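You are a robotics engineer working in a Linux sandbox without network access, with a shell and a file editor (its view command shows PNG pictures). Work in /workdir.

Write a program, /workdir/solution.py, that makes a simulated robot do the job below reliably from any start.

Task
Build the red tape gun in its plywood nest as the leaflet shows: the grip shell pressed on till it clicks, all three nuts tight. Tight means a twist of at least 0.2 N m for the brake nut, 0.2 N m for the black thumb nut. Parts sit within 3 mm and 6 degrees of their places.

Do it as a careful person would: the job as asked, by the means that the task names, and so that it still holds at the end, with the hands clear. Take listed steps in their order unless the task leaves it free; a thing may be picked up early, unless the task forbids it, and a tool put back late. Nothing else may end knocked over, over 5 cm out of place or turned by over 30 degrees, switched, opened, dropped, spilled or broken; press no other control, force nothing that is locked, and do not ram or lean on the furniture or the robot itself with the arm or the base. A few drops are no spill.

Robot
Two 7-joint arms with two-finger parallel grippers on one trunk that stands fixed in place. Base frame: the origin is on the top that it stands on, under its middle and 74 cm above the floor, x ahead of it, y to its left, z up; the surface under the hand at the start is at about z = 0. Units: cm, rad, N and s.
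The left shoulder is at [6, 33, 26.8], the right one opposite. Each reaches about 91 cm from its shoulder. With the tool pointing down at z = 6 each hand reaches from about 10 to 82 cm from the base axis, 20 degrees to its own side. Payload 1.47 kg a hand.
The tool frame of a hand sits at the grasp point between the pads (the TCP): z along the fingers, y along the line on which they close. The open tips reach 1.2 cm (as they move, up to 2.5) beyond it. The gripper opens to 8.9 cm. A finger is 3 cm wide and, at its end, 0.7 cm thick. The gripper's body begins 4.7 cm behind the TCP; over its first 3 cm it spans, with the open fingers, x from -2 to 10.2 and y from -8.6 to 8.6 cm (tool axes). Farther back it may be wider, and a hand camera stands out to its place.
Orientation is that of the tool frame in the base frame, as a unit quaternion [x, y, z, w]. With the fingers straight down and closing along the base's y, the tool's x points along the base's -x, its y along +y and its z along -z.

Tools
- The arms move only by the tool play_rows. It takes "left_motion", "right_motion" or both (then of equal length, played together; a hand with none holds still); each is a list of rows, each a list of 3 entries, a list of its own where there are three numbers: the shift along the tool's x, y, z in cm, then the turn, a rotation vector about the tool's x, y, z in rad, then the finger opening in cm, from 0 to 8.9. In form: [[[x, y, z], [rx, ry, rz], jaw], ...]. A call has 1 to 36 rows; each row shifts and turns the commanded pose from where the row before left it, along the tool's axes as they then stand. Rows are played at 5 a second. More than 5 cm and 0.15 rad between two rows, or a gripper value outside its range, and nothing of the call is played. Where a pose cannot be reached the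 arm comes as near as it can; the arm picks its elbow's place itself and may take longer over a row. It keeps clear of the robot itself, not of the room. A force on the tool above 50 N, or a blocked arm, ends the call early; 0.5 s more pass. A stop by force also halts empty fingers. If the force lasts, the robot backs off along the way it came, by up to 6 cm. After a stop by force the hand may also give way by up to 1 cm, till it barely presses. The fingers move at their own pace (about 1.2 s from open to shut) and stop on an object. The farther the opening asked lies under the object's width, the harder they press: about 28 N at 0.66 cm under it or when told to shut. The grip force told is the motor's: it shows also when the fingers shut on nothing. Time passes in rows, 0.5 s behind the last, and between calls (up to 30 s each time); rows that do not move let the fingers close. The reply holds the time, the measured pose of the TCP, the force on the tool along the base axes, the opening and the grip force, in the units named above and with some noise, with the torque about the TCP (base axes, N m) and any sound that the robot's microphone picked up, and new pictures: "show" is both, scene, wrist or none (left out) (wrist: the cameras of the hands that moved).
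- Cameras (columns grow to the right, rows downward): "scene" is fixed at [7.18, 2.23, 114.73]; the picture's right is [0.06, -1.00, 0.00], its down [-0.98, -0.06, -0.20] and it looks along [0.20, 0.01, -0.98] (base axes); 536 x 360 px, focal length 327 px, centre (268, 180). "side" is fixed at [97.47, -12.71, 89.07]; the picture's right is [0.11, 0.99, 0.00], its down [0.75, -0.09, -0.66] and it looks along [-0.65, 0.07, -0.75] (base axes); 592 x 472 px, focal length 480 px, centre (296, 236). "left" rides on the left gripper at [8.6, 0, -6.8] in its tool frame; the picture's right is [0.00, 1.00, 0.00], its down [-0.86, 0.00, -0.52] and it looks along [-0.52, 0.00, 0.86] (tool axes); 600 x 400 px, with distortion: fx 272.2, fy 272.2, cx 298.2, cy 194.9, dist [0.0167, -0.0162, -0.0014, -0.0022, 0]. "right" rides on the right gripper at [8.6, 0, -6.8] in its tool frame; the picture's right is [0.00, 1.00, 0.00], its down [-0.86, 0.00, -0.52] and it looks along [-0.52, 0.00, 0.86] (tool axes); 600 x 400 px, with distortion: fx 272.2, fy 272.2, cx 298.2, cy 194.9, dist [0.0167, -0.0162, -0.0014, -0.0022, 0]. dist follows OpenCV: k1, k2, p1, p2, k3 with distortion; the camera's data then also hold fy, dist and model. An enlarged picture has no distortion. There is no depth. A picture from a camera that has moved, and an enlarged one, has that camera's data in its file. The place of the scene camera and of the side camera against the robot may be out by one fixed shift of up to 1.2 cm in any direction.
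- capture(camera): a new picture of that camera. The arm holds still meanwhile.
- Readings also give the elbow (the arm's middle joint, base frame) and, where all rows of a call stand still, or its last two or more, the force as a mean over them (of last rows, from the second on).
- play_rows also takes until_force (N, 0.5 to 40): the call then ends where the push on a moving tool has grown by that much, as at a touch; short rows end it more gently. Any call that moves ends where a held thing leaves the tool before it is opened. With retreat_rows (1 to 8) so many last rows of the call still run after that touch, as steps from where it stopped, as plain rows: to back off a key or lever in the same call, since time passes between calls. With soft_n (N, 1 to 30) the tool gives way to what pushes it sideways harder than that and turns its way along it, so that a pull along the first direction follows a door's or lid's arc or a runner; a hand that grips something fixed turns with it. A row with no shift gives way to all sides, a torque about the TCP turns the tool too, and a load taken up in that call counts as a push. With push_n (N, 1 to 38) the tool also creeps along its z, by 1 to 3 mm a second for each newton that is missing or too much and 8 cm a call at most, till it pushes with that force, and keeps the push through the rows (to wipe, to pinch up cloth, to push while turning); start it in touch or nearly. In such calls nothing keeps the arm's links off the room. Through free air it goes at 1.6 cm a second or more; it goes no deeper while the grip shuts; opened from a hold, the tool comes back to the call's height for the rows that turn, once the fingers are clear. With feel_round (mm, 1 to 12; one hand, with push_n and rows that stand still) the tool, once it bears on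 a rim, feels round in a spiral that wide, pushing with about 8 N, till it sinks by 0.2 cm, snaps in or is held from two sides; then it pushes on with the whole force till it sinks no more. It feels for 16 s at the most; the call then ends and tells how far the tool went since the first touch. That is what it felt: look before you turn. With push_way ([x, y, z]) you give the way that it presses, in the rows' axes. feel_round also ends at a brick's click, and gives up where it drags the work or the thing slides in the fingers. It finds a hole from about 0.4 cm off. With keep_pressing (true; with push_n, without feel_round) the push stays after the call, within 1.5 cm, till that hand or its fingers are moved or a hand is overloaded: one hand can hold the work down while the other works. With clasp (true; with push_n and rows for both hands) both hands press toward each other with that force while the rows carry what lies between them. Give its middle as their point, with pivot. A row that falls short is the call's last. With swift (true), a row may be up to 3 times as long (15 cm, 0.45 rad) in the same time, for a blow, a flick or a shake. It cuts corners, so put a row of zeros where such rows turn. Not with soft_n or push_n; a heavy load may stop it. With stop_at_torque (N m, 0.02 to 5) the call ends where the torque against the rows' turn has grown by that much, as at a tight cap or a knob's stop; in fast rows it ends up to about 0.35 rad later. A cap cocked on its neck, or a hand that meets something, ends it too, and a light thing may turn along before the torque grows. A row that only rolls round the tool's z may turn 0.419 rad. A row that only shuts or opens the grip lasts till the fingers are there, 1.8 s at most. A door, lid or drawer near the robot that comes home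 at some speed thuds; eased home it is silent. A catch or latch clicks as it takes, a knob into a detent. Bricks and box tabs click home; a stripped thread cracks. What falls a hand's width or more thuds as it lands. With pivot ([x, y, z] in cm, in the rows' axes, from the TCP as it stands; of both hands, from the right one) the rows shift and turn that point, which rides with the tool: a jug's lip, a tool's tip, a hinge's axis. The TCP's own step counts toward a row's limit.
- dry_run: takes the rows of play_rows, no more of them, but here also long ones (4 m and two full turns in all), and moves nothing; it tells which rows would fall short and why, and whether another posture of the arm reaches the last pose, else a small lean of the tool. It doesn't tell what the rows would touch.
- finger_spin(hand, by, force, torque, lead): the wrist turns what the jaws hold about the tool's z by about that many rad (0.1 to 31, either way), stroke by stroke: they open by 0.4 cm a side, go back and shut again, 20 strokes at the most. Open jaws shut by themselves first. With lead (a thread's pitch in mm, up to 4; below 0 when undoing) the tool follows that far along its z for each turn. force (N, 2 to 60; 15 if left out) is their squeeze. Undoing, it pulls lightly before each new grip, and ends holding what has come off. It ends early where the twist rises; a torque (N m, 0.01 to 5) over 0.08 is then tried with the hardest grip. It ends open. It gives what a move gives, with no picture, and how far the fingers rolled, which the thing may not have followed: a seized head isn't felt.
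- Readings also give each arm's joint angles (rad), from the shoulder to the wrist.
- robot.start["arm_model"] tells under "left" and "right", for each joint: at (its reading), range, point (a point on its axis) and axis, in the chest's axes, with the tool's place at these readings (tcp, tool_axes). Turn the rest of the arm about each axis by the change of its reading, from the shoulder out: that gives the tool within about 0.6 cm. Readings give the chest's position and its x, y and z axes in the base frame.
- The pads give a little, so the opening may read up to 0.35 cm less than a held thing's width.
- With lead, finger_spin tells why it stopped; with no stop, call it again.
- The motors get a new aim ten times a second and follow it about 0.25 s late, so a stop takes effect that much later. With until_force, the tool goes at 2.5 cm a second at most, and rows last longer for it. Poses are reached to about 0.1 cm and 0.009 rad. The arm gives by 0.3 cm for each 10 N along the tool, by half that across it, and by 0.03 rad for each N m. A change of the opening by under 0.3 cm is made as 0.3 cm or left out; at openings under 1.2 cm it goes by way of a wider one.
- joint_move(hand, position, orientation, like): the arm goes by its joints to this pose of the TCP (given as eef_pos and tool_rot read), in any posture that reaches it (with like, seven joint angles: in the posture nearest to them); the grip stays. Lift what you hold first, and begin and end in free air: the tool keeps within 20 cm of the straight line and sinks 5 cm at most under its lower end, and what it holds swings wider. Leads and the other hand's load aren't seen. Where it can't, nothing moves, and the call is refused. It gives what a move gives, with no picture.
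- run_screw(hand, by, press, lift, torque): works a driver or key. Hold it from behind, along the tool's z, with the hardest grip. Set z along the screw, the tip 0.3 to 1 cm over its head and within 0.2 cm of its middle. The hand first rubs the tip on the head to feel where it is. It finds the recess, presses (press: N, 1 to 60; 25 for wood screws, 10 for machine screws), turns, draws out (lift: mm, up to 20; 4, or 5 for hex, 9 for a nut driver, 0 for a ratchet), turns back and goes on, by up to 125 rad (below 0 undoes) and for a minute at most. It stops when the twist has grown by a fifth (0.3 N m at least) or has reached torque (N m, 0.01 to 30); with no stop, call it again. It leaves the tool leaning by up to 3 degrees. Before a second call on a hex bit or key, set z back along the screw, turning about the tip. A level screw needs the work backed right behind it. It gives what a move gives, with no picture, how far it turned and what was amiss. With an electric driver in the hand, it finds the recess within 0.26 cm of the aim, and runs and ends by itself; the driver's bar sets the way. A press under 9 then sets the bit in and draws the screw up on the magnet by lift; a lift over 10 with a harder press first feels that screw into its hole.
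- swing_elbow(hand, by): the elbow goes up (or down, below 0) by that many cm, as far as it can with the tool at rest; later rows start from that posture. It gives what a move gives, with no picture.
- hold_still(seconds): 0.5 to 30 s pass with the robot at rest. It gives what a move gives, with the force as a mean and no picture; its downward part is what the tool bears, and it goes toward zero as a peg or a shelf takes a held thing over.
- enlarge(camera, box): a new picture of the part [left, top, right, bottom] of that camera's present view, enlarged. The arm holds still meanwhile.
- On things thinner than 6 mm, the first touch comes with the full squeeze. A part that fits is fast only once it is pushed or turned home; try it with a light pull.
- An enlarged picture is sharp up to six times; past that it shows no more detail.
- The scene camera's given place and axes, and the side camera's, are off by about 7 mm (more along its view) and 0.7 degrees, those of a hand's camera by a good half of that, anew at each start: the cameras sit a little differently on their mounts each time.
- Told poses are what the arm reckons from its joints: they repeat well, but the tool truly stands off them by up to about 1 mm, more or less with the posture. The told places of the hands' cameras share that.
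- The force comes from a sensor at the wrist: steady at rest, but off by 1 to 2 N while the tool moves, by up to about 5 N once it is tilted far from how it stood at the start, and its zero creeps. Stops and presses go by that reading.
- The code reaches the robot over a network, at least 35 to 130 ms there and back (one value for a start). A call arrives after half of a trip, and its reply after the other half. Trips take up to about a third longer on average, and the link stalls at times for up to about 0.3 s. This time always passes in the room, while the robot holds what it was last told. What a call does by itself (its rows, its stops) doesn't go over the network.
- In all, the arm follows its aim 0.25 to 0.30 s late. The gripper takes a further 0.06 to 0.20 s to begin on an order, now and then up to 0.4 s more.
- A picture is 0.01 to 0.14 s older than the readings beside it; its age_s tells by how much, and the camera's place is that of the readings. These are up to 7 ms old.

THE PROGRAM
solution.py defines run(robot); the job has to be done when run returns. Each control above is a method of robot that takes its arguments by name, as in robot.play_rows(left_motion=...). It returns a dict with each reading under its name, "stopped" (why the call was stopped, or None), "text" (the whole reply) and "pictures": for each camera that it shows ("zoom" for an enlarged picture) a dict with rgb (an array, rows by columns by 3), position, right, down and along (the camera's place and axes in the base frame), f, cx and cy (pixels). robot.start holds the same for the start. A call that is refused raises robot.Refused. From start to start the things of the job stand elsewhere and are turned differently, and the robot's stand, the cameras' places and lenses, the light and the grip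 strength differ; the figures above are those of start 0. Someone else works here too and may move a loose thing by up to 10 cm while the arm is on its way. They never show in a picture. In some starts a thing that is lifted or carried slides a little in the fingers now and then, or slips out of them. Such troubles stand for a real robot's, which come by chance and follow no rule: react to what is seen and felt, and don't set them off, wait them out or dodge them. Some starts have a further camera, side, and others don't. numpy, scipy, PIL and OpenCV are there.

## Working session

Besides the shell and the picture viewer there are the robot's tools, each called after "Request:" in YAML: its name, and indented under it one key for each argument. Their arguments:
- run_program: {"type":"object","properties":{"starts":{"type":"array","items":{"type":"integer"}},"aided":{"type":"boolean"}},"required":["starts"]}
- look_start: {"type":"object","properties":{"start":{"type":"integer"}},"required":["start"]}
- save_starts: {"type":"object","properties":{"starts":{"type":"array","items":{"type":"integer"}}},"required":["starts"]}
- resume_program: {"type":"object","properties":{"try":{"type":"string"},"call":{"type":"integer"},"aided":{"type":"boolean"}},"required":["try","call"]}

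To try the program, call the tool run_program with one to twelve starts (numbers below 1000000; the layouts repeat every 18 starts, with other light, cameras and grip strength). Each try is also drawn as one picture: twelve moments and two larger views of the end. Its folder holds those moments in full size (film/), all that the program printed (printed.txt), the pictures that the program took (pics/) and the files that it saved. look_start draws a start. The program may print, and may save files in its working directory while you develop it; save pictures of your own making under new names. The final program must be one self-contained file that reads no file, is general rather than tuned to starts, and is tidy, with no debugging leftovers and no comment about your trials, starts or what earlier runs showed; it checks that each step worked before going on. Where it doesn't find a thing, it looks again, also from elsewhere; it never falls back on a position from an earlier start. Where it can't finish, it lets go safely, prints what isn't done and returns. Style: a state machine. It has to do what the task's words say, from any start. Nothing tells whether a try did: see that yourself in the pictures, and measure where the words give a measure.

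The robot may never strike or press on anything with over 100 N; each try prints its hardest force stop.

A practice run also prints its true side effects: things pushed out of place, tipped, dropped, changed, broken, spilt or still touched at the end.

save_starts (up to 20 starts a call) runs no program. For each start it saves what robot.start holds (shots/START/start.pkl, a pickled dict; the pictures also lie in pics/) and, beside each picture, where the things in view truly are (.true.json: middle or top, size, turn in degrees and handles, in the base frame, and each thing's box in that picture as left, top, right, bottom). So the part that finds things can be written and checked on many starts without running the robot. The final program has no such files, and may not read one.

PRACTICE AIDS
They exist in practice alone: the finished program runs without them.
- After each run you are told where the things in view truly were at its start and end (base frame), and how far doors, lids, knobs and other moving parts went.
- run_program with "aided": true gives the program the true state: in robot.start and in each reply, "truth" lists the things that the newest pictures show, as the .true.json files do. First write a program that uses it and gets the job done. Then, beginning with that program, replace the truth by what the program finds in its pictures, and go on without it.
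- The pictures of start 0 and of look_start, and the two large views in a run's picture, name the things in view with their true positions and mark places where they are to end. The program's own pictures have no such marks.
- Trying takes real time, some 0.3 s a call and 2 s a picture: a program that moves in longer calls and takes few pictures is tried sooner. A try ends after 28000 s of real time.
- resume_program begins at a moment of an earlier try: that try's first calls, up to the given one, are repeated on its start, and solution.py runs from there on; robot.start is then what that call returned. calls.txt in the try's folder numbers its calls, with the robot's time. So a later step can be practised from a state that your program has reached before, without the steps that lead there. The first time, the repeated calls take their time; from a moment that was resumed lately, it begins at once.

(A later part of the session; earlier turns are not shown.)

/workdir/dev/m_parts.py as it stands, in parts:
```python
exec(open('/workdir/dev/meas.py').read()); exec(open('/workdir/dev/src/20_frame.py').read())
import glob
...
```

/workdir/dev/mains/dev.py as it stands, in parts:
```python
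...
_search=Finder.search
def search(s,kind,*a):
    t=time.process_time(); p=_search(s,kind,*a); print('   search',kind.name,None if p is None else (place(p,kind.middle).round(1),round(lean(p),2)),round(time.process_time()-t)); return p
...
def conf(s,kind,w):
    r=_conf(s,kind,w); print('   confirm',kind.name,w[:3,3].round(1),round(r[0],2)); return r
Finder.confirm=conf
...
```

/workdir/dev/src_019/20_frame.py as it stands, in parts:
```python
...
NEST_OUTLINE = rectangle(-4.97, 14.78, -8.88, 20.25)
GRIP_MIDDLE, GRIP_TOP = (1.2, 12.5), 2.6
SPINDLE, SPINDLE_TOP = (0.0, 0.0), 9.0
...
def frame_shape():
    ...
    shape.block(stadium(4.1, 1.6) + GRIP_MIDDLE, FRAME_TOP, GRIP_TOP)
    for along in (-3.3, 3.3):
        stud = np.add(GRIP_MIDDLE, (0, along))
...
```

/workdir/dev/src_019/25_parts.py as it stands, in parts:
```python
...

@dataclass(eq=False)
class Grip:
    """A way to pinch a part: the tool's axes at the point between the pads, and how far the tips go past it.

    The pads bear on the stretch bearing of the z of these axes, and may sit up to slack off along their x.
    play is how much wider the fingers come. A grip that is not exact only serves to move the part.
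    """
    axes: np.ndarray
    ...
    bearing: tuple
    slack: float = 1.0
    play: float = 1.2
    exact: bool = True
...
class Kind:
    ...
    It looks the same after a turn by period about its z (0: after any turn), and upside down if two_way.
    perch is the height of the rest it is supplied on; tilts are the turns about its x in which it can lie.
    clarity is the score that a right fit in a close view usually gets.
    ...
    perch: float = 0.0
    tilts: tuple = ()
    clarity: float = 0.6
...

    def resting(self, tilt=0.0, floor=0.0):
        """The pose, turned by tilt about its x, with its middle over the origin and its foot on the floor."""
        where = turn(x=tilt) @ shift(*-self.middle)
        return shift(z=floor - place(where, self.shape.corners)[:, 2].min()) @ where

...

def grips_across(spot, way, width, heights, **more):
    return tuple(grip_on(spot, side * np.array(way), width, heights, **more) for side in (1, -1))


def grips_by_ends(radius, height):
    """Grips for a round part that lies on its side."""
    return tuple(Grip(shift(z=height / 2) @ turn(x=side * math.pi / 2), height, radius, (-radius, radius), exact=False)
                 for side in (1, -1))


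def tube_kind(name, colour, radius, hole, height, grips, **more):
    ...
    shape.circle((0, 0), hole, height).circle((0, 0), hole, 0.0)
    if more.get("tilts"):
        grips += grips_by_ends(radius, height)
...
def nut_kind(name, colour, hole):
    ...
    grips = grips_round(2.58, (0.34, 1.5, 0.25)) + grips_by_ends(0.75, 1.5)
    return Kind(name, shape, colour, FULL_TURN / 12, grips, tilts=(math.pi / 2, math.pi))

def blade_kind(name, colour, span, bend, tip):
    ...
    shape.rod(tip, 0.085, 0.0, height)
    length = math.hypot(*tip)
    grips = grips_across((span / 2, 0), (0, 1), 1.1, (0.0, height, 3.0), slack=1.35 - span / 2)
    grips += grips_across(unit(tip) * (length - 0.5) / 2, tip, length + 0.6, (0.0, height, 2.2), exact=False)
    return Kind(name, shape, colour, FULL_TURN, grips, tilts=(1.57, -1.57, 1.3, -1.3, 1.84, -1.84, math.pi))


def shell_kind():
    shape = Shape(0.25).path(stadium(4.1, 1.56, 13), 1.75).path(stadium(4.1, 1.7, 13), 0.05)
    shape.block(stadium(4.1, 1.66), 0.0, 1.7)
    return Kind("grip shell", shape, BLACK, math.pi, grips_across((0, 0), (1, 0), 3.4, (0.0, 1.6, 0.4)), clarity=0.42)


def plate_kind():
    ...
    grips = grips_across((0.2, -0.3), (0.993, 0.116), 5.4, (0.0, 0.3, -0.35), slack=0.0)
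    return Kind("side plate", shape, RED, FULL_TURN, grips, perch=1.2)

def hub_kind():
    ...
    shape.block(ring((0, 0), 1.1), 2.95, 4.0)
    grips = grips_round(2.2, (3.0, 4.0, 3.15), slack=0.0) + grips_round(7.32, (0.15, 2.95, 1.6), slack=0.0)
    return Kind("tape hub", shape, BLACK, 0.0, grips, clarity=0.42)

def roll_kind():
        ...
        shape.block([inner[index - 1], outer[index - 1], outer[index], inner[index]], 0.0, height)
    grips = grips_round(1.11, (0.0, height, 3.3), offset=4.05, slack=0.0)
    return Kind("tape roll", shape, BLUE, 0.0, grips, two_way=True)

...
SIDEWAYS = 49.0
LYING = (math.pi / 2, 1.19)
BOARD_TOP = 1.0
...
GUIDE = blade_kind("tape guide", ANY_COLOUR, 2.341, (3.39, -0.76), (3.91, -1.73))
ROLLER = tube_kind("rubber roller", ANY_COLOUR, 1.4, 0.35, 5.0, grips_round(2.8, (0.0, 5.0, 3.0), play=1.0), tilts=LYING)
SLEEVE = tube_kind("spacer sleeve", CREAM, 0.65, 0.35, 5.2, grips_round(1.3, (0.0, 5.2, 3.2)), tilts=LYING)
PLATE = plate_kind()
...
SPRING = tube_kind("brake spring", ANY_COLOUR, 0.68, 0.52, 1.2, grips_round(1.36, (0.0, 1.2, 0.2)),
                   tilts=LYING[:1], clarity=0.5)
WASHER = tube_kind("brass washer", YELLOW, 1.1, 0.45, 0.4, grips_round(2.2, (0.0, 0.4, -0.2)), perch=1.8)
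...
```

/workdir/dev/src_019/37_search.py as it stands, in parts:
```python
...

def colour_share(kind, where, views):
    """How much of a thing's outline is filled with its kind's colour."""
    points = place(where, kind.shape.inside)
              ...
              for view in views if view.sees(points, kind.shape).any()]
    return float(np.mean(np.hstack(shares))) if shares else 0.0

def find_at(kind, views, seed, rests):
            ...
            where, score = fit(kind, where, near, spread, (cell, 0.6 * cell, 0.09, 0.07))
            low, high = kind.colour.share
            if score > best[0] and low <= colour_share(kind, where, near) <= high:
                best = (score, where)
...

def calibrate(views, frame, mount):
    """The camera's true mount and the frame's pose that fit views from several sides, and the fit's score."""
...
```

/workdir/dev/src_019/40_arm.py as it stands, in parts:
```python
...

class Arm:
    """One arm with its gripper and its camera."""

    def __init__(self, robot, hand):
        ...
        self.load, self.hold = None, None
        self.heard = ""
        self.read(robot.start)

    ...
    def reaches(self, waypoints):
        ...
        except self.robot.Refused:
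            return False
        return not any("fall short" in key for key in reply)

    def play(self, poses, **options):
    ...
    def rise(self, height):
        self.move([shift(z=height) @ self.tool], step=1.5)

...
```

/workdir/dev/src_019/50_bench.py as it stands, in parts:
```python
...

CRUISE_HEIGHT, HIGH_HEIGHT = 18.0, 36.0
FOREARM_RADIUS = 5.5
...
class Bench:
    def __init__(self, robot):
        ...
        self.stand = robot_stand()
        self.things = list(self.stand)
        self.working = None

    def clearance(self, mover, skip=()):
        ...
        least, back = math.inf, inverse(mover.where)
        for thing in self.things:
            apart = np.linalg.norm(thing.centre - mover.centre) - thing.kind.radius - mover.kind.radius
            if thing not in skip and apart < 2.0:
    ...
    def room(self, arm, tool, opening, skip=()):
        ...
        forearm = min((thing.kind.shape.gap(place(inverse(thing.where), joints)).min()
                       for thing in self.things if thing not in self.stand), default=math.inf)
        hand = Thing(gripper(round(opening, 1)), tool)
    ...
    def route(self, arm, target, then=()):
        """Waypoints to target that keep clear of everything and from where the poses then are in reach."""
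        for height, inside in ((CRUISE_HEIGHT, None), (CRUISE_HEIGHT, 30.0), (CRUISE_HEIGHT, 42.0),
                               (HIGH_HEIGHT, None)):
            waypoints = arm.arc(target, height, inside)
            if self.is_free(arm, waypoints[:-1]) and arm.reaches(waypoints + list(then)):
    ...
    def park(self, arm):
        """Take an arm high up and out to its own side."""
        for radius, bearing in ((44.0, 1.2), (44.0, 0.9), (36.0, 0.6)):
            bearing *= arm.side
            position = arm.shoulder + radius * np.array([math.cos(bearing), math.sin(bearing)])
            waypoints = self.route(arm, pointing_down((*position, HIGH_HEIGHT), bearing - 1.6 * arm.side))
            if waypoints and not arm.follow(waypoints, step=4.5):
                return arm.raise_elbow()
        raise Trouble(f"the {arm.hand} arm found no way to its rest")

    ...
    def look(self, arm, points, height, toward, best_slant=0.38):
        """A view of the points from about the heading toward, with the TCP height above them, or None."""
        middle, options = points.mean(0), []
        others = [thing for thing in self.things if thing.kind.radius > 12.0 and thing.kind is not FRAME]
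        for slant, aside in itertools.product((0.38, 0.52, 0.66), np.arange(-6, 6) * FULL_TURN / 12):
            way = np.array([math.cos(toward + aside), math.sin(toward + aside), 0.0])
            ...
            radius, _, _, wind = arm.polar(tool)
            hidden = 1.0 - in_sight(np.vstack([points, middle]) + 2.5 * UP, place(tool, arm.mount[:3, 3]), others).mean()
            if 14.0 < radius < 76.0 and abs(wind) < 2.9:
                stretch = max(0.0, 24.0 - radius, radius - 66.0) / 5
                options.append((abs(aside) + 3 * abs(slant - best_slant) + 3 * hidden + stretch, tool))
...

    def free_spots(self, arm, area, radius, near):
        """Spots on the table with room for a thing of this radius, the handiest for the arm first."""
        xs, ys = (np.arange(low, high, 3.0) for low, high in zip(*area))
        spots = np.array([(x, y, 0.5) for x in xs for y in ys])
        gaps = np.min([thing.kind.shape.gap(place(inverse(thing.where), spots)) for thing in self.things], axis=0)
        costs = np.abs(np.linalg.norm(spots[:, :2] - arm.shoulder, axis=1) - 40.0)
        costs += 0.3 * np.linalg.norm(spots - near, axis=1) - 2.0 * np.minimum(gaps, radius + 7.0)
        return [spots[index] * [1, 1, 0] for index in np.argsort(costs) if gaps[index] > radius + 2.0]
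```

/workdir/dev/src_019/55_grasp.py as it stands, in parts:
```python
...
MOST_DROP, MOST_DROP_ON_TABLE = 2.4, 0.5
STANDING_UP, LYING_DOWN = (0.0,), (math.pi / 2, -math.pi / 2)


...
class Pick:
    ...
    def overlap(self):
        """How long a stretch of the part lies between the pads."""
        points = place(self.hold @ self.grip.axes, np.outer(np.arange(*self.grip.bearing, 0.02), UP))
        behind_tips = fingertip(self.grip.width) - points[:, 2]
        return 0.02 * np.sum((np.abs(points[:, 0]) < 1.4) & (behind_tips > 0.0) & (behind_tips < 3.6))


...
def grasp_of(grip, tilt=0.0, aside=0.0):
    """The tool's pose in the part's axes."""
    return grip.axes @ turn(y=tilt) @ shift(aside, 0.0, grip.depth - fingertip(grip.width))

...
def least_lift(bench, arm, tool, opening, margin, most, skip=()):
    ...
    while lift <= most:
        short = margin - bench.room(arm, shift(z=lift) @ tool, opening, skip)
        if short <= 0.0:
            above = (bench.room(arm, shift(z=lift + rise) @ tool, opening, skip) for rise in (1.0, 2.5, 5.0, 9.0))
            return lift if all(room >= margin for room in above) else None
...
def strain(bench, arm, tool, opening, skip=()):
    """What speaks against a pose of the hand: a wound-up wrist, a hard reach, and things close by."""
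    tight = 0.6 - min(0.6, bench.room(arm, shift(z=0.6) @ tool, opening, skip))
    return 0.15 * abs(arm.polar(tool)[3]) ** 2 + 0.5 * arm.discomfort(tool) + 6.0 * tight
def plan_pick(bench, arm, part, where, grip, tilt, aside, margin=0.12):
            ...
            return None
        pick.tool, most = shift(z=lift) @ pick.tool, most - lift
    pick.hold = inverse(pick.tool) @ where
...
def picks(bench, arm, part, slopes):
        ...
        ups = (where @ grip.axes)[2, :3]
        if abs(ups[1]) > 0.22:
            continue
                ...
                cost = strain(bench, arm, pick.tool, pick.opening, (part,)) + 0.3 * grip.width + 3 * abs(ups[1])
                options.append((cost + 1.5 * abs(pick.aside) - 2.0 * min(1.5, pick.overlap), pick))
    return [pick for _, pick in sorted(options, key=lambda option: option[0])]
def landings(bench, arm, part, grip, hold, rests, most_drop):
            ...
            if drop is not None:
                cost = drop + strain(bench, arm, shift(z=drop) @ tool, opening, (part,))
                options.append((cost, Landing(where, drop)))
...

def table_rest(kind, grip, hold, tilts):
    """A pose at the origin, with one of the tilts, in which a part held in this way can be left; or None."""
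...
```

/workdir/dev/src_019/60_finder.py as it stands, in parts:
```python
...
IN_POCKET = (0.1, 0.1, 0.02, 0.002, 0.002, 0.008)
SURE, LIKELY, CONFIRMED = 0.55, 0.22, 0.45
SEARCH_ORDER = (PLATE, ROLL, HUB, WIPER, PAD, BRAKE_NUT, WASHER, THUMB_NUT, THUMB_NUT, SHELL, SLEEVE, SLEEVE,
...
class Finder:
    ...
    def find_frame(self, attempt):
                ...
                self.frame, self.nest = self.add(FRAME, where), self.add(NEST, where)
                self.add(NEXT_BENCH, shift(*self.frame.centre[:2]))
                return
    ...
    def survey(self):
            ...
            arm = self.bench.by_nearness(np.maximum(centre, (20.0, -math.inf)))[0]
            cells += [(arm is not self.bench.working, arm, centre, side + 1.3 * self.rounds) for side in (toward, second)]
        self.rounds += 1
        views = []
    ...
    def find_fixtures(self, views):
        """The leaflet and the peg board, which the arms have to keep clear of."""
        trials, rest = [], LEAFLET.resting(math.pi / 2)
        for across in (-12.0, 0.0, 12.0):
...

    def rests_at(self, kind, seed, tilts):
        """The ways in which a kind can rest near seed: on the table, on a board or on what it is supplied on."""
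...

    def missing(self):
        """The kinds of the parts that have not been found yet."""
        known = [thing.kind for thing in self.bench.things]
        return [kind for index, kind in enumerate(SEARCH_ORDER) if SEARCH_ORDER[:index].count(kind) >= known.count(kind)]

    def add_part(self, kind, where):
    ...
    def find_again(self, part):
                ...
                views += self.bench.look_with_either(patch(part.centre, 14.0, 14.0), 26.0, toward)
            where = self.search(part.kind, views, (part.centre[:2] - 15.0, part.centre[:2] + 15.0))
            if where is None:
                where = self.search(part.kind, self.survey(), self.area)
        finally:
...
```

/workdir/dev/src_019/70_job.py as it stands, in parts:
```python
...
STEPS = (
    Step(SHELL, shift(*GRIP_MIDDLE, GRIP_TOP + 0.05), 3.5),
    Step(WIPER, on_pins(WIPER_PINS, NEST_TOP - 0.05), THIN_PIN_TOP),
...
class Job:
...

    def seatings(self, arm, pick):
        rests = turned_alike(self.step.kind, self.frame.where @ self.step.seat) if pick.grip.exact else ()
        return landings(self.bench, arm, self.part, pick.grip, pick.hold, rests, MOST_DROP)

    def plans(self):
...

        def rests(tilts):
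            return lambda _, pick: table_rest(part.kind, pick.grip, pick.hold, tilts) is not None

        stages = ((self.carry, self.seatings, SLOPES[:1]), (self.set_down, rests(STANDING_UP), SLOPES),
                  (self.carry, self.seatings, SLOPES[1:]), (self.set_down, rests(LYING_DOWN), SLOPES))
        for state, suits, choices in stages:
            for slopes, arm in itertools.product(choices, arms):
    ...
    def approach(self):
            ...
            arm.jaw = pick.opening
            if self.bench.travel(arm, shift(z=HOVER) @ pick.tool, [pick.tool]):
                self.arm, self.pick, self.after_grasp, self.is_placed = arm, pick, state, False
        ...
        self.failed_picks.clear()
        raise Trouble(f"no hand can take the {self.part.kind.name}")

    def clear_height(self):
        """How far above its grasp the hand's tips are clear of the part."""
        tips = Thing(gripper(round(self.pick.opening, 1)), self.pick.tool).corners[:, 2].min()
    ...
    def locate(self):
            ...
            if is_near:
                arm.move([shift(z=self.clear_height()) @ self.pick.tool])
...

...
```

View /tmp/m.png

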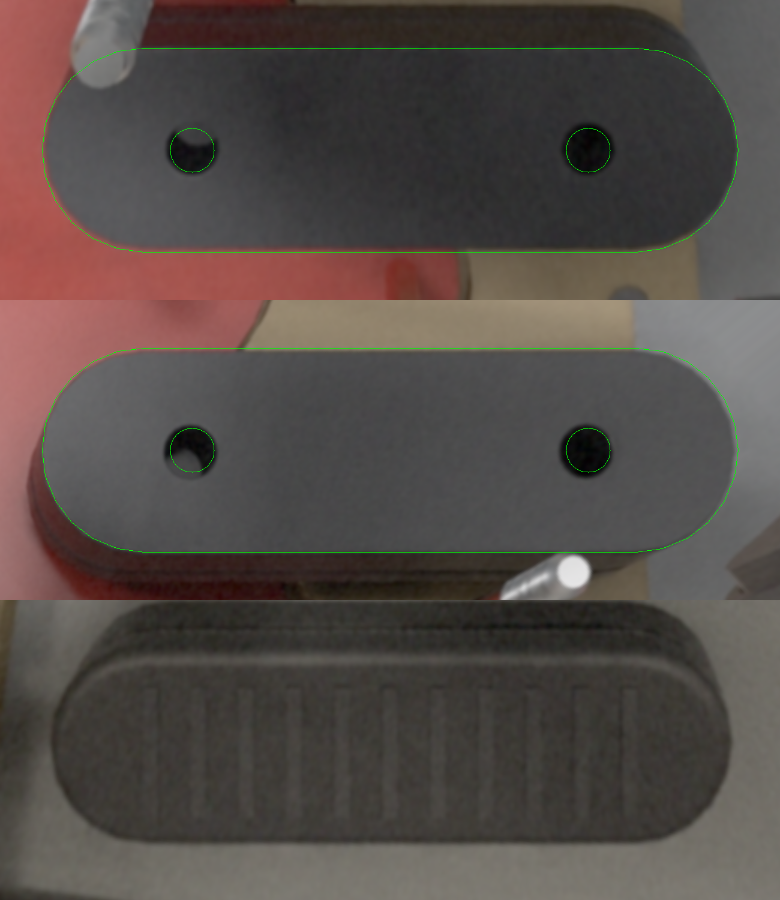

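View /tmp/m2.png

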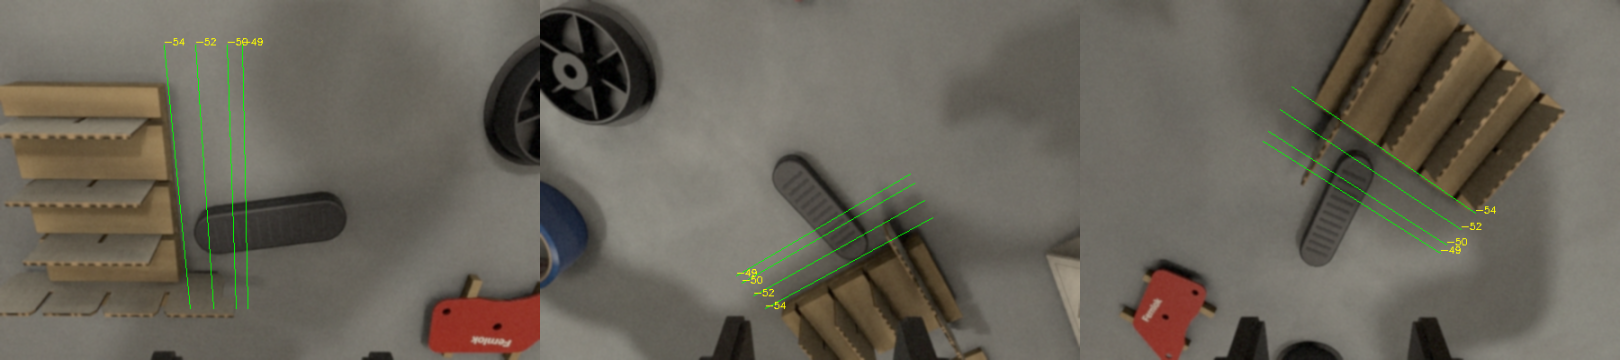

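```bash
cd /workdir && python - <<'E'
import re
def sub(path, *pairs):
    s=open(path).read()
    for a,b in pairs:
        assert s.count(a)==1,(path,a,s.count(a))
        s=s.replace(a,b)
    open(path,'w').write(s)

sub('dev/src/25_parts.py',
('''@dataclass(eq=False)
class Grip:''','''UPRIGHT, ON_SIDE, UPSIDE_DOWN = pose(), turn(x=math.pi / 2), turn(x=math.pi)


@dataclass(eq=False)
class Grip:'''),
('''    The pads bear on the stretch bearing of the z of these axes, and may sit up to slack off along their x.
    play is how much wider the fingers come. A grip that is not exact only serves to move the part.
''','''    The pads bear on the stretch bearing of the z of these axes, one of them stagger further along x, and may sit
    up to slack off. play is how much wider the fingers come. A grip that is not exact only serves to move the part.
'''),
('''    slack: float = 1.0
''','''    stagger: float = 0.0
    slack: float = 1.0
'''),
('''perch is the height of the rest it is supplied on; tilts are the turns about its x in which it can lie.''',
 '''perch is the height of the rest it is supplied on; attitudes are the ways in which it can lie, if not upright.'''),
('''    tilts: tuple = ()''','''    attitudes: tuple = ()'''),
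('''    def resting(self, tilt=0.0, floor=0.0):
        """The pose, turned by tilt about its x, with its middle over the origin and its foot on the floor."""
        where = turn(x=tilt) @ shift(*-self.middle)
''','''    def resting(self, attitude=UPRIGHT, floor=0.0):
        """The pose in this attitude with the middle over the origin and the foot on the floor."""
        where = pose(attitude[:3, :3]) @ shift(*-self.middle)
'''),
('''def grips_across(spot, way, width, heights, **more):
    return tuple(grip_on(spot, side * np.array(way), width, heights, **more) for side in (1, -1))


def grips_by_ends(radius, height):
    """Grips for a round part that lies on its side."""
    return tuple(Grip(shift(z=height / 2) @ turn(x=side * math.pi / 2), height, radius, (-radius, radius), exact=False)
                 for side in (1, -1))
''','''def grips_across(spot, way, width, heights, stagger=0.0, **more):
    return tuple(grip_on(spot, side * np.array(way), width, heights, stagger=side * stagger, **more)
                 for side in (1, -1))


def grips_by_ends(radius, height, spot=(0.0, 0.0)):
    """Grips on the top and the underside of a part that lies on its side."""
    return tuple(Grip(shift(*spot, height / 2) @ turn(z=spin) @ turn(x=side * math.pi / 2), height, radius,
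                      (-radius, radius), exact=False) for side in (1, -1) for spin in (0.0, math.pi))
'''),
('''    if more.get("tilts"):''','''    if more.get("attitudes"):'''),
('''grips, tilts=(math.pi / 2, math.pi))''','''grips, attitudes=(ON_SIDE, UPSIDE_DOWN))'''),
('''    length = math.hypot(*tip)
    grips = grips_across((span / 2, 0), (0, 1), 1.1, (0.0, height, 3.0), slack=1.35 - span / 2)
    grips += grips_across(unit(tip) * (length - 0.5) / 2, tip, length + 0.6, (0.0, height, 2.2), exact=False)
    return Kind(name, shape, colour, FULL_TURN, grips, tilts=(1.57, -1.57, 1.3, -1.3, 1.84, -1.84, math.pi))
''','''    grips = grips_across((span / 2, 0), (0, 1), 1.1, (0.0, height, 3.0), slack=1.35 - span / 2)
    grips += grips_across(((tip[0] - 0.47) / 2, 0), (1, 0), tip[0] + 0.63, (0.0, height, 2.2), tip[1], exact=False)
    grips += grips_by_ends(0.55, height, (span / 2, 0))
    on_tail = ON_SIDE @ turn(z=max(0.0, -math.atan2(tip[1] + 0.47, tip[0])))
    return Kind(name, shape, colour, FULL_TURN, grips, attitudes=(on_tail, inverse(ON_SIDE), UPSIDE_DOWN))
'''),
('''    shape = Shape(0.25).path(stadium(4.1, 1.56, 13), 1.75).path(stadium(4.1, 1.7, 13), 0.05)
    shape.block(stadium(4.1, 1.66), 0.0, 1.7)
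    return Kind("grip shell", shape, BLACK, math.pi, grips_across((0, 0), (1, 0), 3.4, (0.0, 1.6, 0.4)), clarity=0.42)
''','''    top, foot, body = (stadium(4.1, *more)[::-1, ::-1] for more in ((1.56, 13), (1.7, 13), (1.66,)))
    shape = Shape(0.25).path(top, 1.75).path(foot, 0.05).block(body, 0.05, 1.7)
    shape.circle((STUD_SPAN, 0), 0.4, 0.0).circle((-STUD_SPAN, 0), 0.4, 0.0)
    grips = ()
    for spot in ((0.0, 0.0), (2.0, 0.0), (-2.0, 0.0), (3.7, 0.0), (-3.7, 0.0)):
        grips += grips_across(spot, (0, 1), 3.4, (0.0, 1.6, 0.4), exact=abs(spot[0]) < 3.0)
        grips += grips_by_ends(1.5, 1.75, spot)
    return Kind("grip shell", shape, BLACK, math.pi, grips, attitudes=(UPSIDE_DOWN, ON_SIDE), clarity=0.42)
'''),
('''    return Kind("side plate", shape, RED, FULL_TURN, grips, perch=1.2)''',
'''    grips += grips_across((0.275, -2.17), (0.993, 0.116), 5.6, (0.0, 0.3, -0.35), exact=False)
    return Kind("side plate", shape, RED, FULL_TURN, grips, perch=1.2, attitudes=(UPSIDE_DOWN,))'''),
('''    grips = grips_round(2.2, (3.0, 4.0, 3.15), slack=0.0) + grips_round(7.32, (0.15, 2.95, 1.6), slack=0.0)
    return Kind("tape hub", shape, BLACK, 0.0, grips, clarity=0.42)''',
'''    shape.circle((0, 0), 0.45, 0.0)
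    grips = grips_round(2.2, (3.0, 4.0, 3.15), slack=0.0) + grips_round(7.32, (0.15, 2.95, 1.6), slack=0.0)
    grips += tuple(Grip(turn(z=spin), 8.6, 1.5, (0.0, 0.15), exact=False) for spin in np.arange(24) * FULL_TURN / 24)
    return Kind("tape hub", shape, BLACK, 0.0, grips, attitudes=(turn(x=2.9), turn(x=1.79)), clarity=0.42)'''),
('''    grips = grips_round(1.11, (0.0, height, 3.3), offset=4.05, slack=0.0)
    return Kind("tape roll", shape, BLUE, 0.0, grips, two_way=True)''',
'''    grips = grips_round(1.11, (0.0, height, 3.3), offset=4.05, slack=0.0) + grips_by_ends(4.6, height)
    return Kind("tape roll", shape, BLUE, 0.0, grips, two_way=True, attitudes=(ON_SIDE,))'''),
('''LYING = (math.pi / 2, 1.19)''','''LYING = (ON_SIDE, turn(x=1.19))'''),
('''ROLLER = tube_kind("rubber roller", ANY_COLOUR, 1.4, 0.35, 5.0, grips_round(2.8, (0.0, 5.0, 3.0), play=1.0), tilts=LYING)''',
'''ROLLER = tube_kind("rubber roller", ANY_COLOUR, 1.4, 0.35, 5.0, grips_round(2.8, (0.0, 5.0, 3.0), play=1.0),
                   attitudes=LYING)'''),
('''(0.0, 5.2, 3.2)), tilts=LYING)''','''(0.0, 5.2, 3.2)), attitudes=LYING)'''),
('''tilts=LYING[:1], clarity=0.5)''','''attitudes=(ON_SIDE,), clarity=0.55)'''),
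)
sub('dev/src/20_frame.py',
('GRIP_MIDDLE, GRIP_TOP = (1.2, 12.5), 2.6','GRIP_MIDDLE, GRIP_TOP, STUD_SPAN = (1.2, 12.5), 2.6, 3.3'),
('for along in (-3.3, 3.3):','for along in (-STUD_SPAN, STUD_SPAN):'))

sub('dev/src/40_arm.py',
('''class Arm:
''','''def backed_off(tool, by):
    """The tool's pose drawn up as steeply as the pads can slide off what lies between them."""
    return shift(*(by * unit(UP - tool[2, 1] * tool[:3, 1]))) @ tool


class Arm:
'''),
('''        self.heard = ""
        self.read(robot.start)''','''        self.heard, self.way_back = "", []
        self.read(robot.start)'''),
('''        self.move([shift(z=height) @ self.tool], step=1.5)''','''        self.move([backed_off(self.tool, height)], step=1.5)'''),
)

sub('dev/src/50_bench.py',
('''        self.things = list(self.stand)
        self.working = None
''','''        self.things, self.zones = list(self.stand), []
        self.working = None

    @property
    def obstacles(self):
        return self.things + self.zones
'''),
('''        for thing in self.things:
            apart =''','''        for thing in self.obstacles:
            apart ='''),
('''for thing in self.things if thing not in self.stand), default''','''for thing in self.obstacles if thing not in self.stand), default'''),
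('''        for height, inside in ((CRUISE_HEIGHT, None), (CRUISE_HEIGHT, 30.0), (CRUISE_HEIGHT, 42.0),
                               (HIGH_HEIGHT, None)):
''','''        ways = [(CRUISE_HEIGHT, None), (CRUISE_HEIGHT, 30.0), (CRUISE_HEIGHT, 42.0), (HIGH_HEIGHT, None)]
        if arm.load:
            ways.insert(0, (CARRY_CLEARANCE + arm.tool[2, 3] - arm.load.corners[:, 2].min(), None))
        for height, inside in ways:
'''),
('''CRUISE_HEIGHT, HIGH_HEIGHT = 18.0, 36.0''','''CRUISE_HEIGHT, HIGH_HEIGHT, CARRY_CLEARANCE = 18.0, 36.0, SPINDLE_TOP + 1.5'''),
('''            return False
        arm.move(waypoints, step''','''            return False
        arm.way_back = waypoints[-2::-1]
        arm.move(waypoints, step'''),
('''        for radius, bearing in ((44.0, 1.2), (44.0, 0.9), (36.0, 0.6)):
            bearing *= arm.side
''','''        for attempt, (radius, bearing) in enumerate(2 * ((44.0, 1.2), (44.0, 0.9), (36.0, 0.6))):
            if attempt == 3 and arm.way_back:
                arm.follow([shift(z=max(0.0, CRUISE_HEIGHT - tool[2, 3])) @ tool for tool in arm.way_back])
            bearing *= arm.side
'''),
('''            if waypoints and not arm.follow(waypoints, step=4.5):
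                return''','''            if waypoints and not arm.follow(waypoints, step=4.5):
                arm.way_back = []
                return'''),
('''            hidden = 1.0 - in_sight(np.vstack([points, middle]) + 2.5 * UP, place(tool, arm.mount[:3, 3]), others).mean()
            if 14.0 < radius < 76.0 and abs(wind) < 2.9:
''','''            hidden = 1.0 - in_sight(marks, place(tool, arm.mount[:3, 3]), others).mean()
            is_crowded = np.linalg.norm(tool[:2, 3] - arm.shoulder * [1, -1]) < 19.0
            if 14.0 < radius < 76.0 and abs(wind) < 2.9 and not is_crowded:
'''),
('''        middle, options = points.mean(0), []
''','''        middle, options = points.mean(0), []
        marks = np.vstack([points, middle]) + 2.5 * UP
'''),
('''    def free_spots(self, arm, area, radius, near):
        """Spots on the table with room for a thing of this radius, the handiest for the arm first."""''',
'''    def free_spots(self, arms, area, radius, near):
        """Spots on the table with room for a thing of this radius, the handiest for all these arms first."""'''),
('''spots)) for thing in self.things], axis=0)
        costs = np.abs(np.linalg.norm(spots[:, :2] - arm.shoulder, axis=1) - 40.0)
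''','''spots)) for thing in self.obstacles], axis=0)
        costs = np.max([np.abs(np.linalg.norm(spots[:, :2] - arm.shoulder, axis=1) - 42.0) for arm in arms], axis=0)
'''),
)

sub('dev/src/55_grasp.py',
('''STANDING_UP, LYING_DOWN = (0.0,), (math.pi / 2, -math.pi / 2)
''','''STANDS, RIGHTS_ITSELF, LIES_ON_SIDE, LIES_ANYHOW = range(4)
HAND_ATTITUDES = np.array([(turn(x=roll) @ turn(y=pitch) @ UPSIDE_DOWN)[:3, :3] for roll in np.linspace(-0.8, 0.8, 17)
                           for pitch in np.linspace(-1.01, 1.01, 35)])
'''),
('''        """How long a stretch of the part lies between the pads."""
        points = place(self.hold @ self.grip.axes, np.outer(np.arange(*self.grip.bearing, 0.02), UP))
        behind_tips = fingertip(self.grip.width) - points[:, 2]
        return 0.02 * np.sum((np.abs(points[:, 0]) < 1.4) & (behind_tips > 0.0) & (behind_tips < 3.6))
''','''        """How long a stretch of the part both pads bear on."""
        line = np.outer(np.arange(*self.grip.bearing, 0.02), UP)
        points = place(self.hold @ self.grip.axes, [line, line + (self.grip.stagger, 0.0, 0.0)])
        behind_tips = fingertip(self.grip.width) - points[..., 2]
        return 0.02 * ((np.abs(points[..., 0]) < 1.4) & (behind_tips > 0.0) & (behind_tips < 3.6)).sum(1).min()
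'''),
('''    return grip.axes @ turn(y=tilt) @ shift(aside,''','''    return grip.axes @ turn(y=tilt) @ shift(aside,'''),
('''bench.room(arm, shift(z=lift) @ tool, opening, skip)
        if short <= 0.0:
            above = (bench.room(arm, shift(z=lift + rise) @ tool, opening, skip) for rise in (1.0, 2.5, 5.0, 9.0))''',
'''bench.room(arm, backed_off(tool, lift), opening, skip)
        if short <= 0.0:
            above = (bench.room(arm, backed_off(tool, lift + rise), opening, skip) for rise in (1.0, 2.5, 5.0, 9.0))'''),
('''bench.room(arm, shift(z=0.6) @ tool, opening, skip))''','''bench.room(arm, backed_off(tool, 0.6), opening, skip))'''),
('''        pick.tool, most = shift(z=lift) @ pick.tool, most - lift''','''        pick.tool, most = backed_off(pick.tool, lift), most - lift'''),
('''        if abs(ups[1]) > 0.22:''','''        if abs(ups[1]) > 0.55:'''),
('''                options.append((cost + 1.5 * abs(pick.aside) - 2.0 * min(1.5, pick.overlap), pick))''',
'''                cost += 1.5 * abs(pick.aside) + 0.3 * np.linalg.norm((grip.axes[:3, 3] - kind.middle)[:2])
                options.append((cost - 2.0 * min(1.5, pick.overlap), pick))'''),
('''strain(bench, arm, shift(z=drop) @ tool, opening, (part,))''','''strain(bench, arm, backed_off(tool, drop), opening, (part,))'''),
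)
s=open('dev/src/55_grasp.py').read()
s=s[:s.index('def table_rest')]+'''def table_rest(kind, grip, hold):
    """The best way to leave a part that is held in this way on the table: its grade, and the pose at the origin."""
    attitudes = np.array([np.eye(3), *(HAND_ATTITUDES @ hold[:3, :3])])
    ups = attitudes[:, 2]
    leans = np.arccos(np.clip(ups[:, 2], -1.0, 1.0))
    further = unit(ups * [1, 1, 0]) * np.sin(leans + 0.4)[:, None] + np.outer(np.cos(leans + 0.4), UP)
    heights, further_heights = (((kind.middle - kind.shape.corners) @ way.T).max(0) for way in (ups, further))
    hand = Thing(gripper(round(min(OPEN, grip.width + RELEASE_PLAY), 1)), inverse(hold))
    drops = np.maximum(0.0, 0.2 - heights - ((hand.corners - kind.middle) @ ups.T).min(0))
    grades = np.select([leans < 0.01, (leans < 1.25) & (further_heights > heights), np.abs(leans - math.pi / 2) < 0.3],
                       [STANDS, RIGHTS_ITSELF, LIES_ON_SIDE], LIES_ANYHOW)
    is_awkward = (drops > MOST_DROP_ON_TABLE) | (-ups @ hold[2, :3] < math.cos(STEEPEST))
    best = np.argmin(100 * is_awkward + 20 * grades + heights + drops)
    return grades[best], kind.resting(attitudes[best])
'''
open('dev/src/55_grasp.py','w').write(s)

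sub('dev/src/37_search.py',
('''def calibrate(views''','''def fit_leaning(kind, where, views):
    """The best fit, as (score, pose), of a thing that may lean on something in a pose not far from where."""
    best = (0.0, where)
    for _ in range(3):
        thing, trials = Thing(kind, best[1]), []
        for axis in (np.zeros(2), *ring((0, 0), 0.25, 6)):
            tipped = shift(*thing.centre[:2]) @ kind.resting(turn(*axis) @ thing.where, thing.corners[:, 2].min())
            trials.append(fit(kind, tipped, views, LOOSE, (0.4, 0.25, 0.15, 0.09, 0.07))[::-1])
        better = max(trials, key=lambda trial: trial[0])
        if better[0] < best[0] + 0.02:
            break
        best = better
    return best


def calibrate(views'''),
('''def colour_share(kind, where, views):
    """How much of a thing's outline is filled with its kind's colour."""''',
'''def has_its_colour(kind, where, views):
    """Whether as much of a thing's outline is filled with its kind's colour as should be."""'''),
('''    return float(np.mean(np.hstack(shares))) if shares else 0.0''',
'''    return bool(shares) and kind.colour.share[0] <= np.mean(np.hstack(shares)) <= kind.colour.share[1]'''),
('''            low, high = kind.colour.share
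            if score > best[0] and low <= colour_share(kind, where, near) <= high:''',
'''            if score > best[0] and has_its_colour(kind, where, near):'''),
)

s=open('dev/src/60_finder.py').read()
a=s.index('    def rests_at'); b=s.index('    def missing')
s=s[:a]+'''    def rests_at(self, kind, seed, attitudes):
        """The ways in which a kind can rest near seed: on the table, on a board or on what it is supplied on."""
        floors = {0.0, kind.perch}
        for thing, top in ((self.board, BOARD_TOP), (self.nest, NEST_TOP)):
            gap = thing.kind.shape.gap(place(inverse(thing.where), [seed + 0.5 * UP]))[0]
            if gap < 2.0:
                floors.add(top)
        return [kind.resting(attitude, floor) for floor in sorted(floors) for attitude in attitudes]

    def is_vacant(self, kind, where):
        """Whether a thing's middle would be outside all known things; a peg may stand in its hole."""
        middle = place(where, [kind.middle])
        return all(thing.kind.shape.gap(place(inverse(thing.where), middle))[0] > -0.25 * (thing is self.board)
                   for thing in self.bench.things)

    def match(self, kind, views, seed, attitudes):
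        score, where = find_at(kind, views, seed, self.rests_at(kind, seed, attitudes))
        return (score, where) if score > 0.0 and self.is_vacant(kind, where) else (0.0, None)

    def confirm(self, kind, middle):
        """The score and the pose of a thing near middle, after a close look from several sides."""
        points, views = middle + np.vstack([np.eye(3), -np.eye(3)]) * (kind.radius + 1.5), []
        for toward in (math.pi, 1.0, -1.0):
            views += self.bench.look_with_either(points, 15.0, toward, 0.52)
        return self.identify(kind, middle, views)

    def identify(self, kind, middle, views):
        trials = [self.match(kind, views, middle * [1, 1, 0], [attitude]) for attitude in (UPRIGHT, *kind.attitudes)]
        trials.sort(key=lambda trial: -trial[0])
        for _, where in trials[:3] if trials[0][0] > LIKELY / 2 else ():
            score, where = fit_leaning(kind, where, views) if where is not None else (0.0, None)
            if score and lean(where) > 0.05 and self.is_vacant(kind, where) and has_its_colour(kind, where, views):
                trials.append((score, where))
        return max(trials, key=lambda trial: trial[0] and trial[0] * (1.0 if lean(trial[1]) < 0.05 else 0.92))

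    def candidates(self, kind, views, area):
        """Scores and poses of what might be a thing of the kind: upright, lying, and then anything that shows."""
        pedestals = itertools.product((-8.3, 8.3), (-5.9, 5.9)) if kind in (PAD, WASHER) else ()
        seeds = seeds_for(kind, views, area, 10)
        upright = [place(self.board.where, (x, y, 0.0)) for x, y in pedestals] + seeds
        for attitudes, spots in (((UPRIGHT,), upright), (kind.attitudes, seeds[:4])):
            trials = []
            for spot in spots:
                trials.append(self.match(kind, views, spot, attitudes))
                if trials[-1][0] > SURE:
                    yield trials.pop()
            yield from sorted((trial for trial in trials if trial[0] > LIKELY), key=lambda trial: -trial[0])[:3]
        yield from ((0.0, shift(*seed) @ kind.resting()) for seed in seeds[:2])

    def search(self, kind, views, area, is_disturbed=False):
        """The pose of one more part of a kind, or None; what is doubtful or has been disturbed gets a close look."""
        checked = []
        for score, where in self.candidates(kind, views, area):
            middle = place(where, kind.middle)
            if score > SURE and lean(where) < 0.05 and not is_disturbed:
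                return where
            if all(np.linalg.norm((middle - other)[:2]) > 1.5 for other in checked):
                checked.append(middle)
                score, where = self.confirm(kind, middle)
                if score > CONFIRMED * kind.clarity:
                    return where
        return None

'''+s[b:]
open('dev/src/60_finder.py','w').write(s)
sub('dev/src/60_finder.py',
('0.55, 0.22, 0.45','0.55, 0.22, 0.78'),
('self.add(NEXT_BENCH, shift(*self.frame.centre[:2]))','self.bench.zones.append(Thing(NEXT_BENCH, shift(*self.frame.centre[:2])))'),
('LEAFLET.resting(math.pi / 2)','LEAFLET.resting(ON_SIDE)'),
('(part.centre[:2] - 15.0, part.centre[:2] + 15.0))','(part.centre[:2] - 15.0, part.centre[:2] + 15.0), True)'),
('self.search(part.kind, self.survey(), self.area)','self.search(part.kind, self.survey(), self.area, True)'),
('''        return [kind for index, kind in enumerate(SEARCH_ORDER) if SEARCH_ORDER[:index].count(kind) >= known.count(kind)]''',
'''        return [kind for index, kind in enumerate(SEARCH_ORDER)
                if SEARCH_ORDER[:index].count(kind) >= known.count(kind)]'''),
('''            cells += [(arm is not self.bench.working, arm, centre, side + 1.3 * self.rounds) for side in (toward, second)]''',
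'''            cells += [(arm is not self.bench.working, arm, centre, side + 1.3 * self.rounds)
                      for side in (toward, second)]'''),
)

sub('dev/src/70_job.py',
('Step(SHELL, shift(*GRIP_MIDDLE, GRIP_TOP + 0.05), 3.5)','Step(SHELL, shift(*GRIP_MIDDLE, GRIP_TOP + 0.05) @ turn(z=math.pi / 2), 3.5)'),
('''    def seatings(self, arm, pick):
        rests = turned_alike(self.step.kind, self.frame.where @ self.step.seat) if pick.grip.exact else ()
''','''    def fitters(self):
        """The arms that may put the part on: those that are neither folded up nor stretched out there, if any."""
        seat = self.frame.where @ self.step.seat
        arms = self.bench.by_nearness(seat[:, 3])
        return [arm for arm in arms if 24.0 < arm.polar(seat)[0] < 71.0] or arms

    def seatings(self, arm, pick):
        is_fit = pick.grip.exact and arm in self.fitters()
        rests = turned_alike(self.step.kind, self.frame.where @ self.step.seat) if is_fit else ()
'''),
('''        def rests(tilts):
            return lambda _, pick: table_rest(part.kind, pick.grip, pick.hold, tilts) is not None

        stages = ((self.carry, self.seatings, SLOPES[:1]), (self.set_down, rests(STANDING_UP), SLOPES),
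                  (self.carry, self.seatings, SLOPES[1:]), (self.set_down, rests(LYING_DOWN), SLOPES))
''','''        def leaves_it(grade):
            return lambda _, pick: table_rest(part.kind, pick.grip, pick.hold)[0] == grade

        stages = [(self.carry, self.seatings, SLOPES[:1]), (self.set_down, leaves_it(STANDS), SLOPES),
                  (self.carry, self.seatings, SLOPES[1:])]
        stages += [(self.set_down, leaves_it(grade), SLOPES) for grade in (RIGHTS_ITSELF, LIES_ON_SIDE, LIES_ANYHOW)]
'''),
('self.bench.travel(arm, shift(z=HOVER) @ pick.tool, [pick.tool])','self.bench.travel(arm, backed_off(pick.tool, HOVER), [pick.tool])'),
('arm.move([shift(z=self.clear_height()) @ self.pick.tool])','arm.move([backed_off(self.pick.tool, self.clear_height())])'),
('arm.move([shift(z=self.clear_height() - 0.5) @ pick.tool])','arm.move([backed_off(pick.tool, self.clear_height() - 0.5)])'),
('''        (_, right), (_, left) = self.finder.area
        spots = bench.free_spots(arm, ((14.0, right + 6.0), (58.0, left - 6.0)), part.kind.radius, self.frame.centre)
        for tilts in (STANDING_UP, LYING_DOWN):
            rest = table_rest(part.kind, grip, arm.hold, tilts)
            for spot in spots[:12] if rest is not None else ():
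                rests = [shift(*spot) @ turn(z=yaw) @ rest for yaw in np.arange(16) * FULL_TURN / 16]
                for landing in landings(bench, arm, part, grip, arm.hold, rests, MOST_DROP_ON_TABLE)[:2]:
                    tool = shift(z=landing.drop) @ landing.where @ inverse(arm.hold)
                    if bench.travel(arm, shift(z=1.5) @ tool, [tool]):
                        arm.follow([shift(z=-0.1) @ tool], step=0.2, until_force=3.0)
                        self.release()
                        part.where = landing.where
                        return True
        return False
''','''        grade, rest = table_rest(part.kind, grip, arm.hold)
        (_, right), (_, left) = self.finder.area
        area = ((14.0, right + 6.0), (58.0, left - 6.0))
        radius = part.kind.radius * (1.0 if grade == STANDS else 1.4)
        takers = [arm] if arm in self.fitters() else [arm, self.fitters()[0]]
        for spot in bench.free_spots(takers, area, radius, self.frame.centre)[:12]:
            rests = [shift(*spot) @ turn(z=yaw) @ rest for yaw in np.arange(16) * FULL_TURN / 16]
            for landing in landings(bench, arm, part, grip, arm.hold, rests, MOST_DROP_ON_TABLE + 0.1)[:3]:
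                tool = backed_off(landing.where @ inverse(arm.hold), landing.drop)
                if bench.travel(arm, shift(z=1.5) @ tool, [tool]):
                    arm.follow([shift(z=-0.1) @ tool], step=0.2, until_force=3.0)
                    self.release()
                    part.where = landing.where
                    return True
        return False
'''),
('''{self.part.kind.name}")
        return self.approach

    # ---- putting a part on''','''{self.part.kind.name}")
        return self.approach if lean(self.part.where) < 0.01 and not self.troubles else self.seek

    # ---- putting a part on'''),
('spot = part.kind.grips[0].axes[:2, 3] + (0.0, along)','spot = part.kind.grips[0].axes[:2, 3] + (along, 0.0)'),
('for grip in part.kind.grips if grip.exact]','for grip in part.kind.grips[:24] if grip.exact]'),
('self.touch_top((0.0, 3.0, -3.0)[self.remedies - 1], 5.0)','self.touch_top((0.0, STUD_SPAN, -STUD_SPAN)[self.remedies - 1], 5.0)'),
)
sub('dev/src/70_job.py',('for grip in part.kind.grips[:24] if grip.exact]','for grip in part.kind.grips if grip.exact]'))
sub('dev/mains/dev.py',("""    r=_conf(s,kind,w); print('   confirm',kind.name,w[:3,3].round(1),round(r[0],2)); return r""",
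"""    t=time.process_time(); r=_conf(s,kind,w); print('   confirm',kind.name,w.round(1),round(r[0],2),r[1] is not None and (place(r[1],kind.middle).round(1),r[1][2,:3].round(2)),f"v{NOW['view']-1} {time.process_time()-t:.0f}s"); return r"""),
("def search(s,kind,*a):","def search(s,kind,*a):"))
E
python dev/build.py dev; awk 'length>120{print FILENAME": "FNR}' dev/src/*.py
```

```text
2143 lines
```

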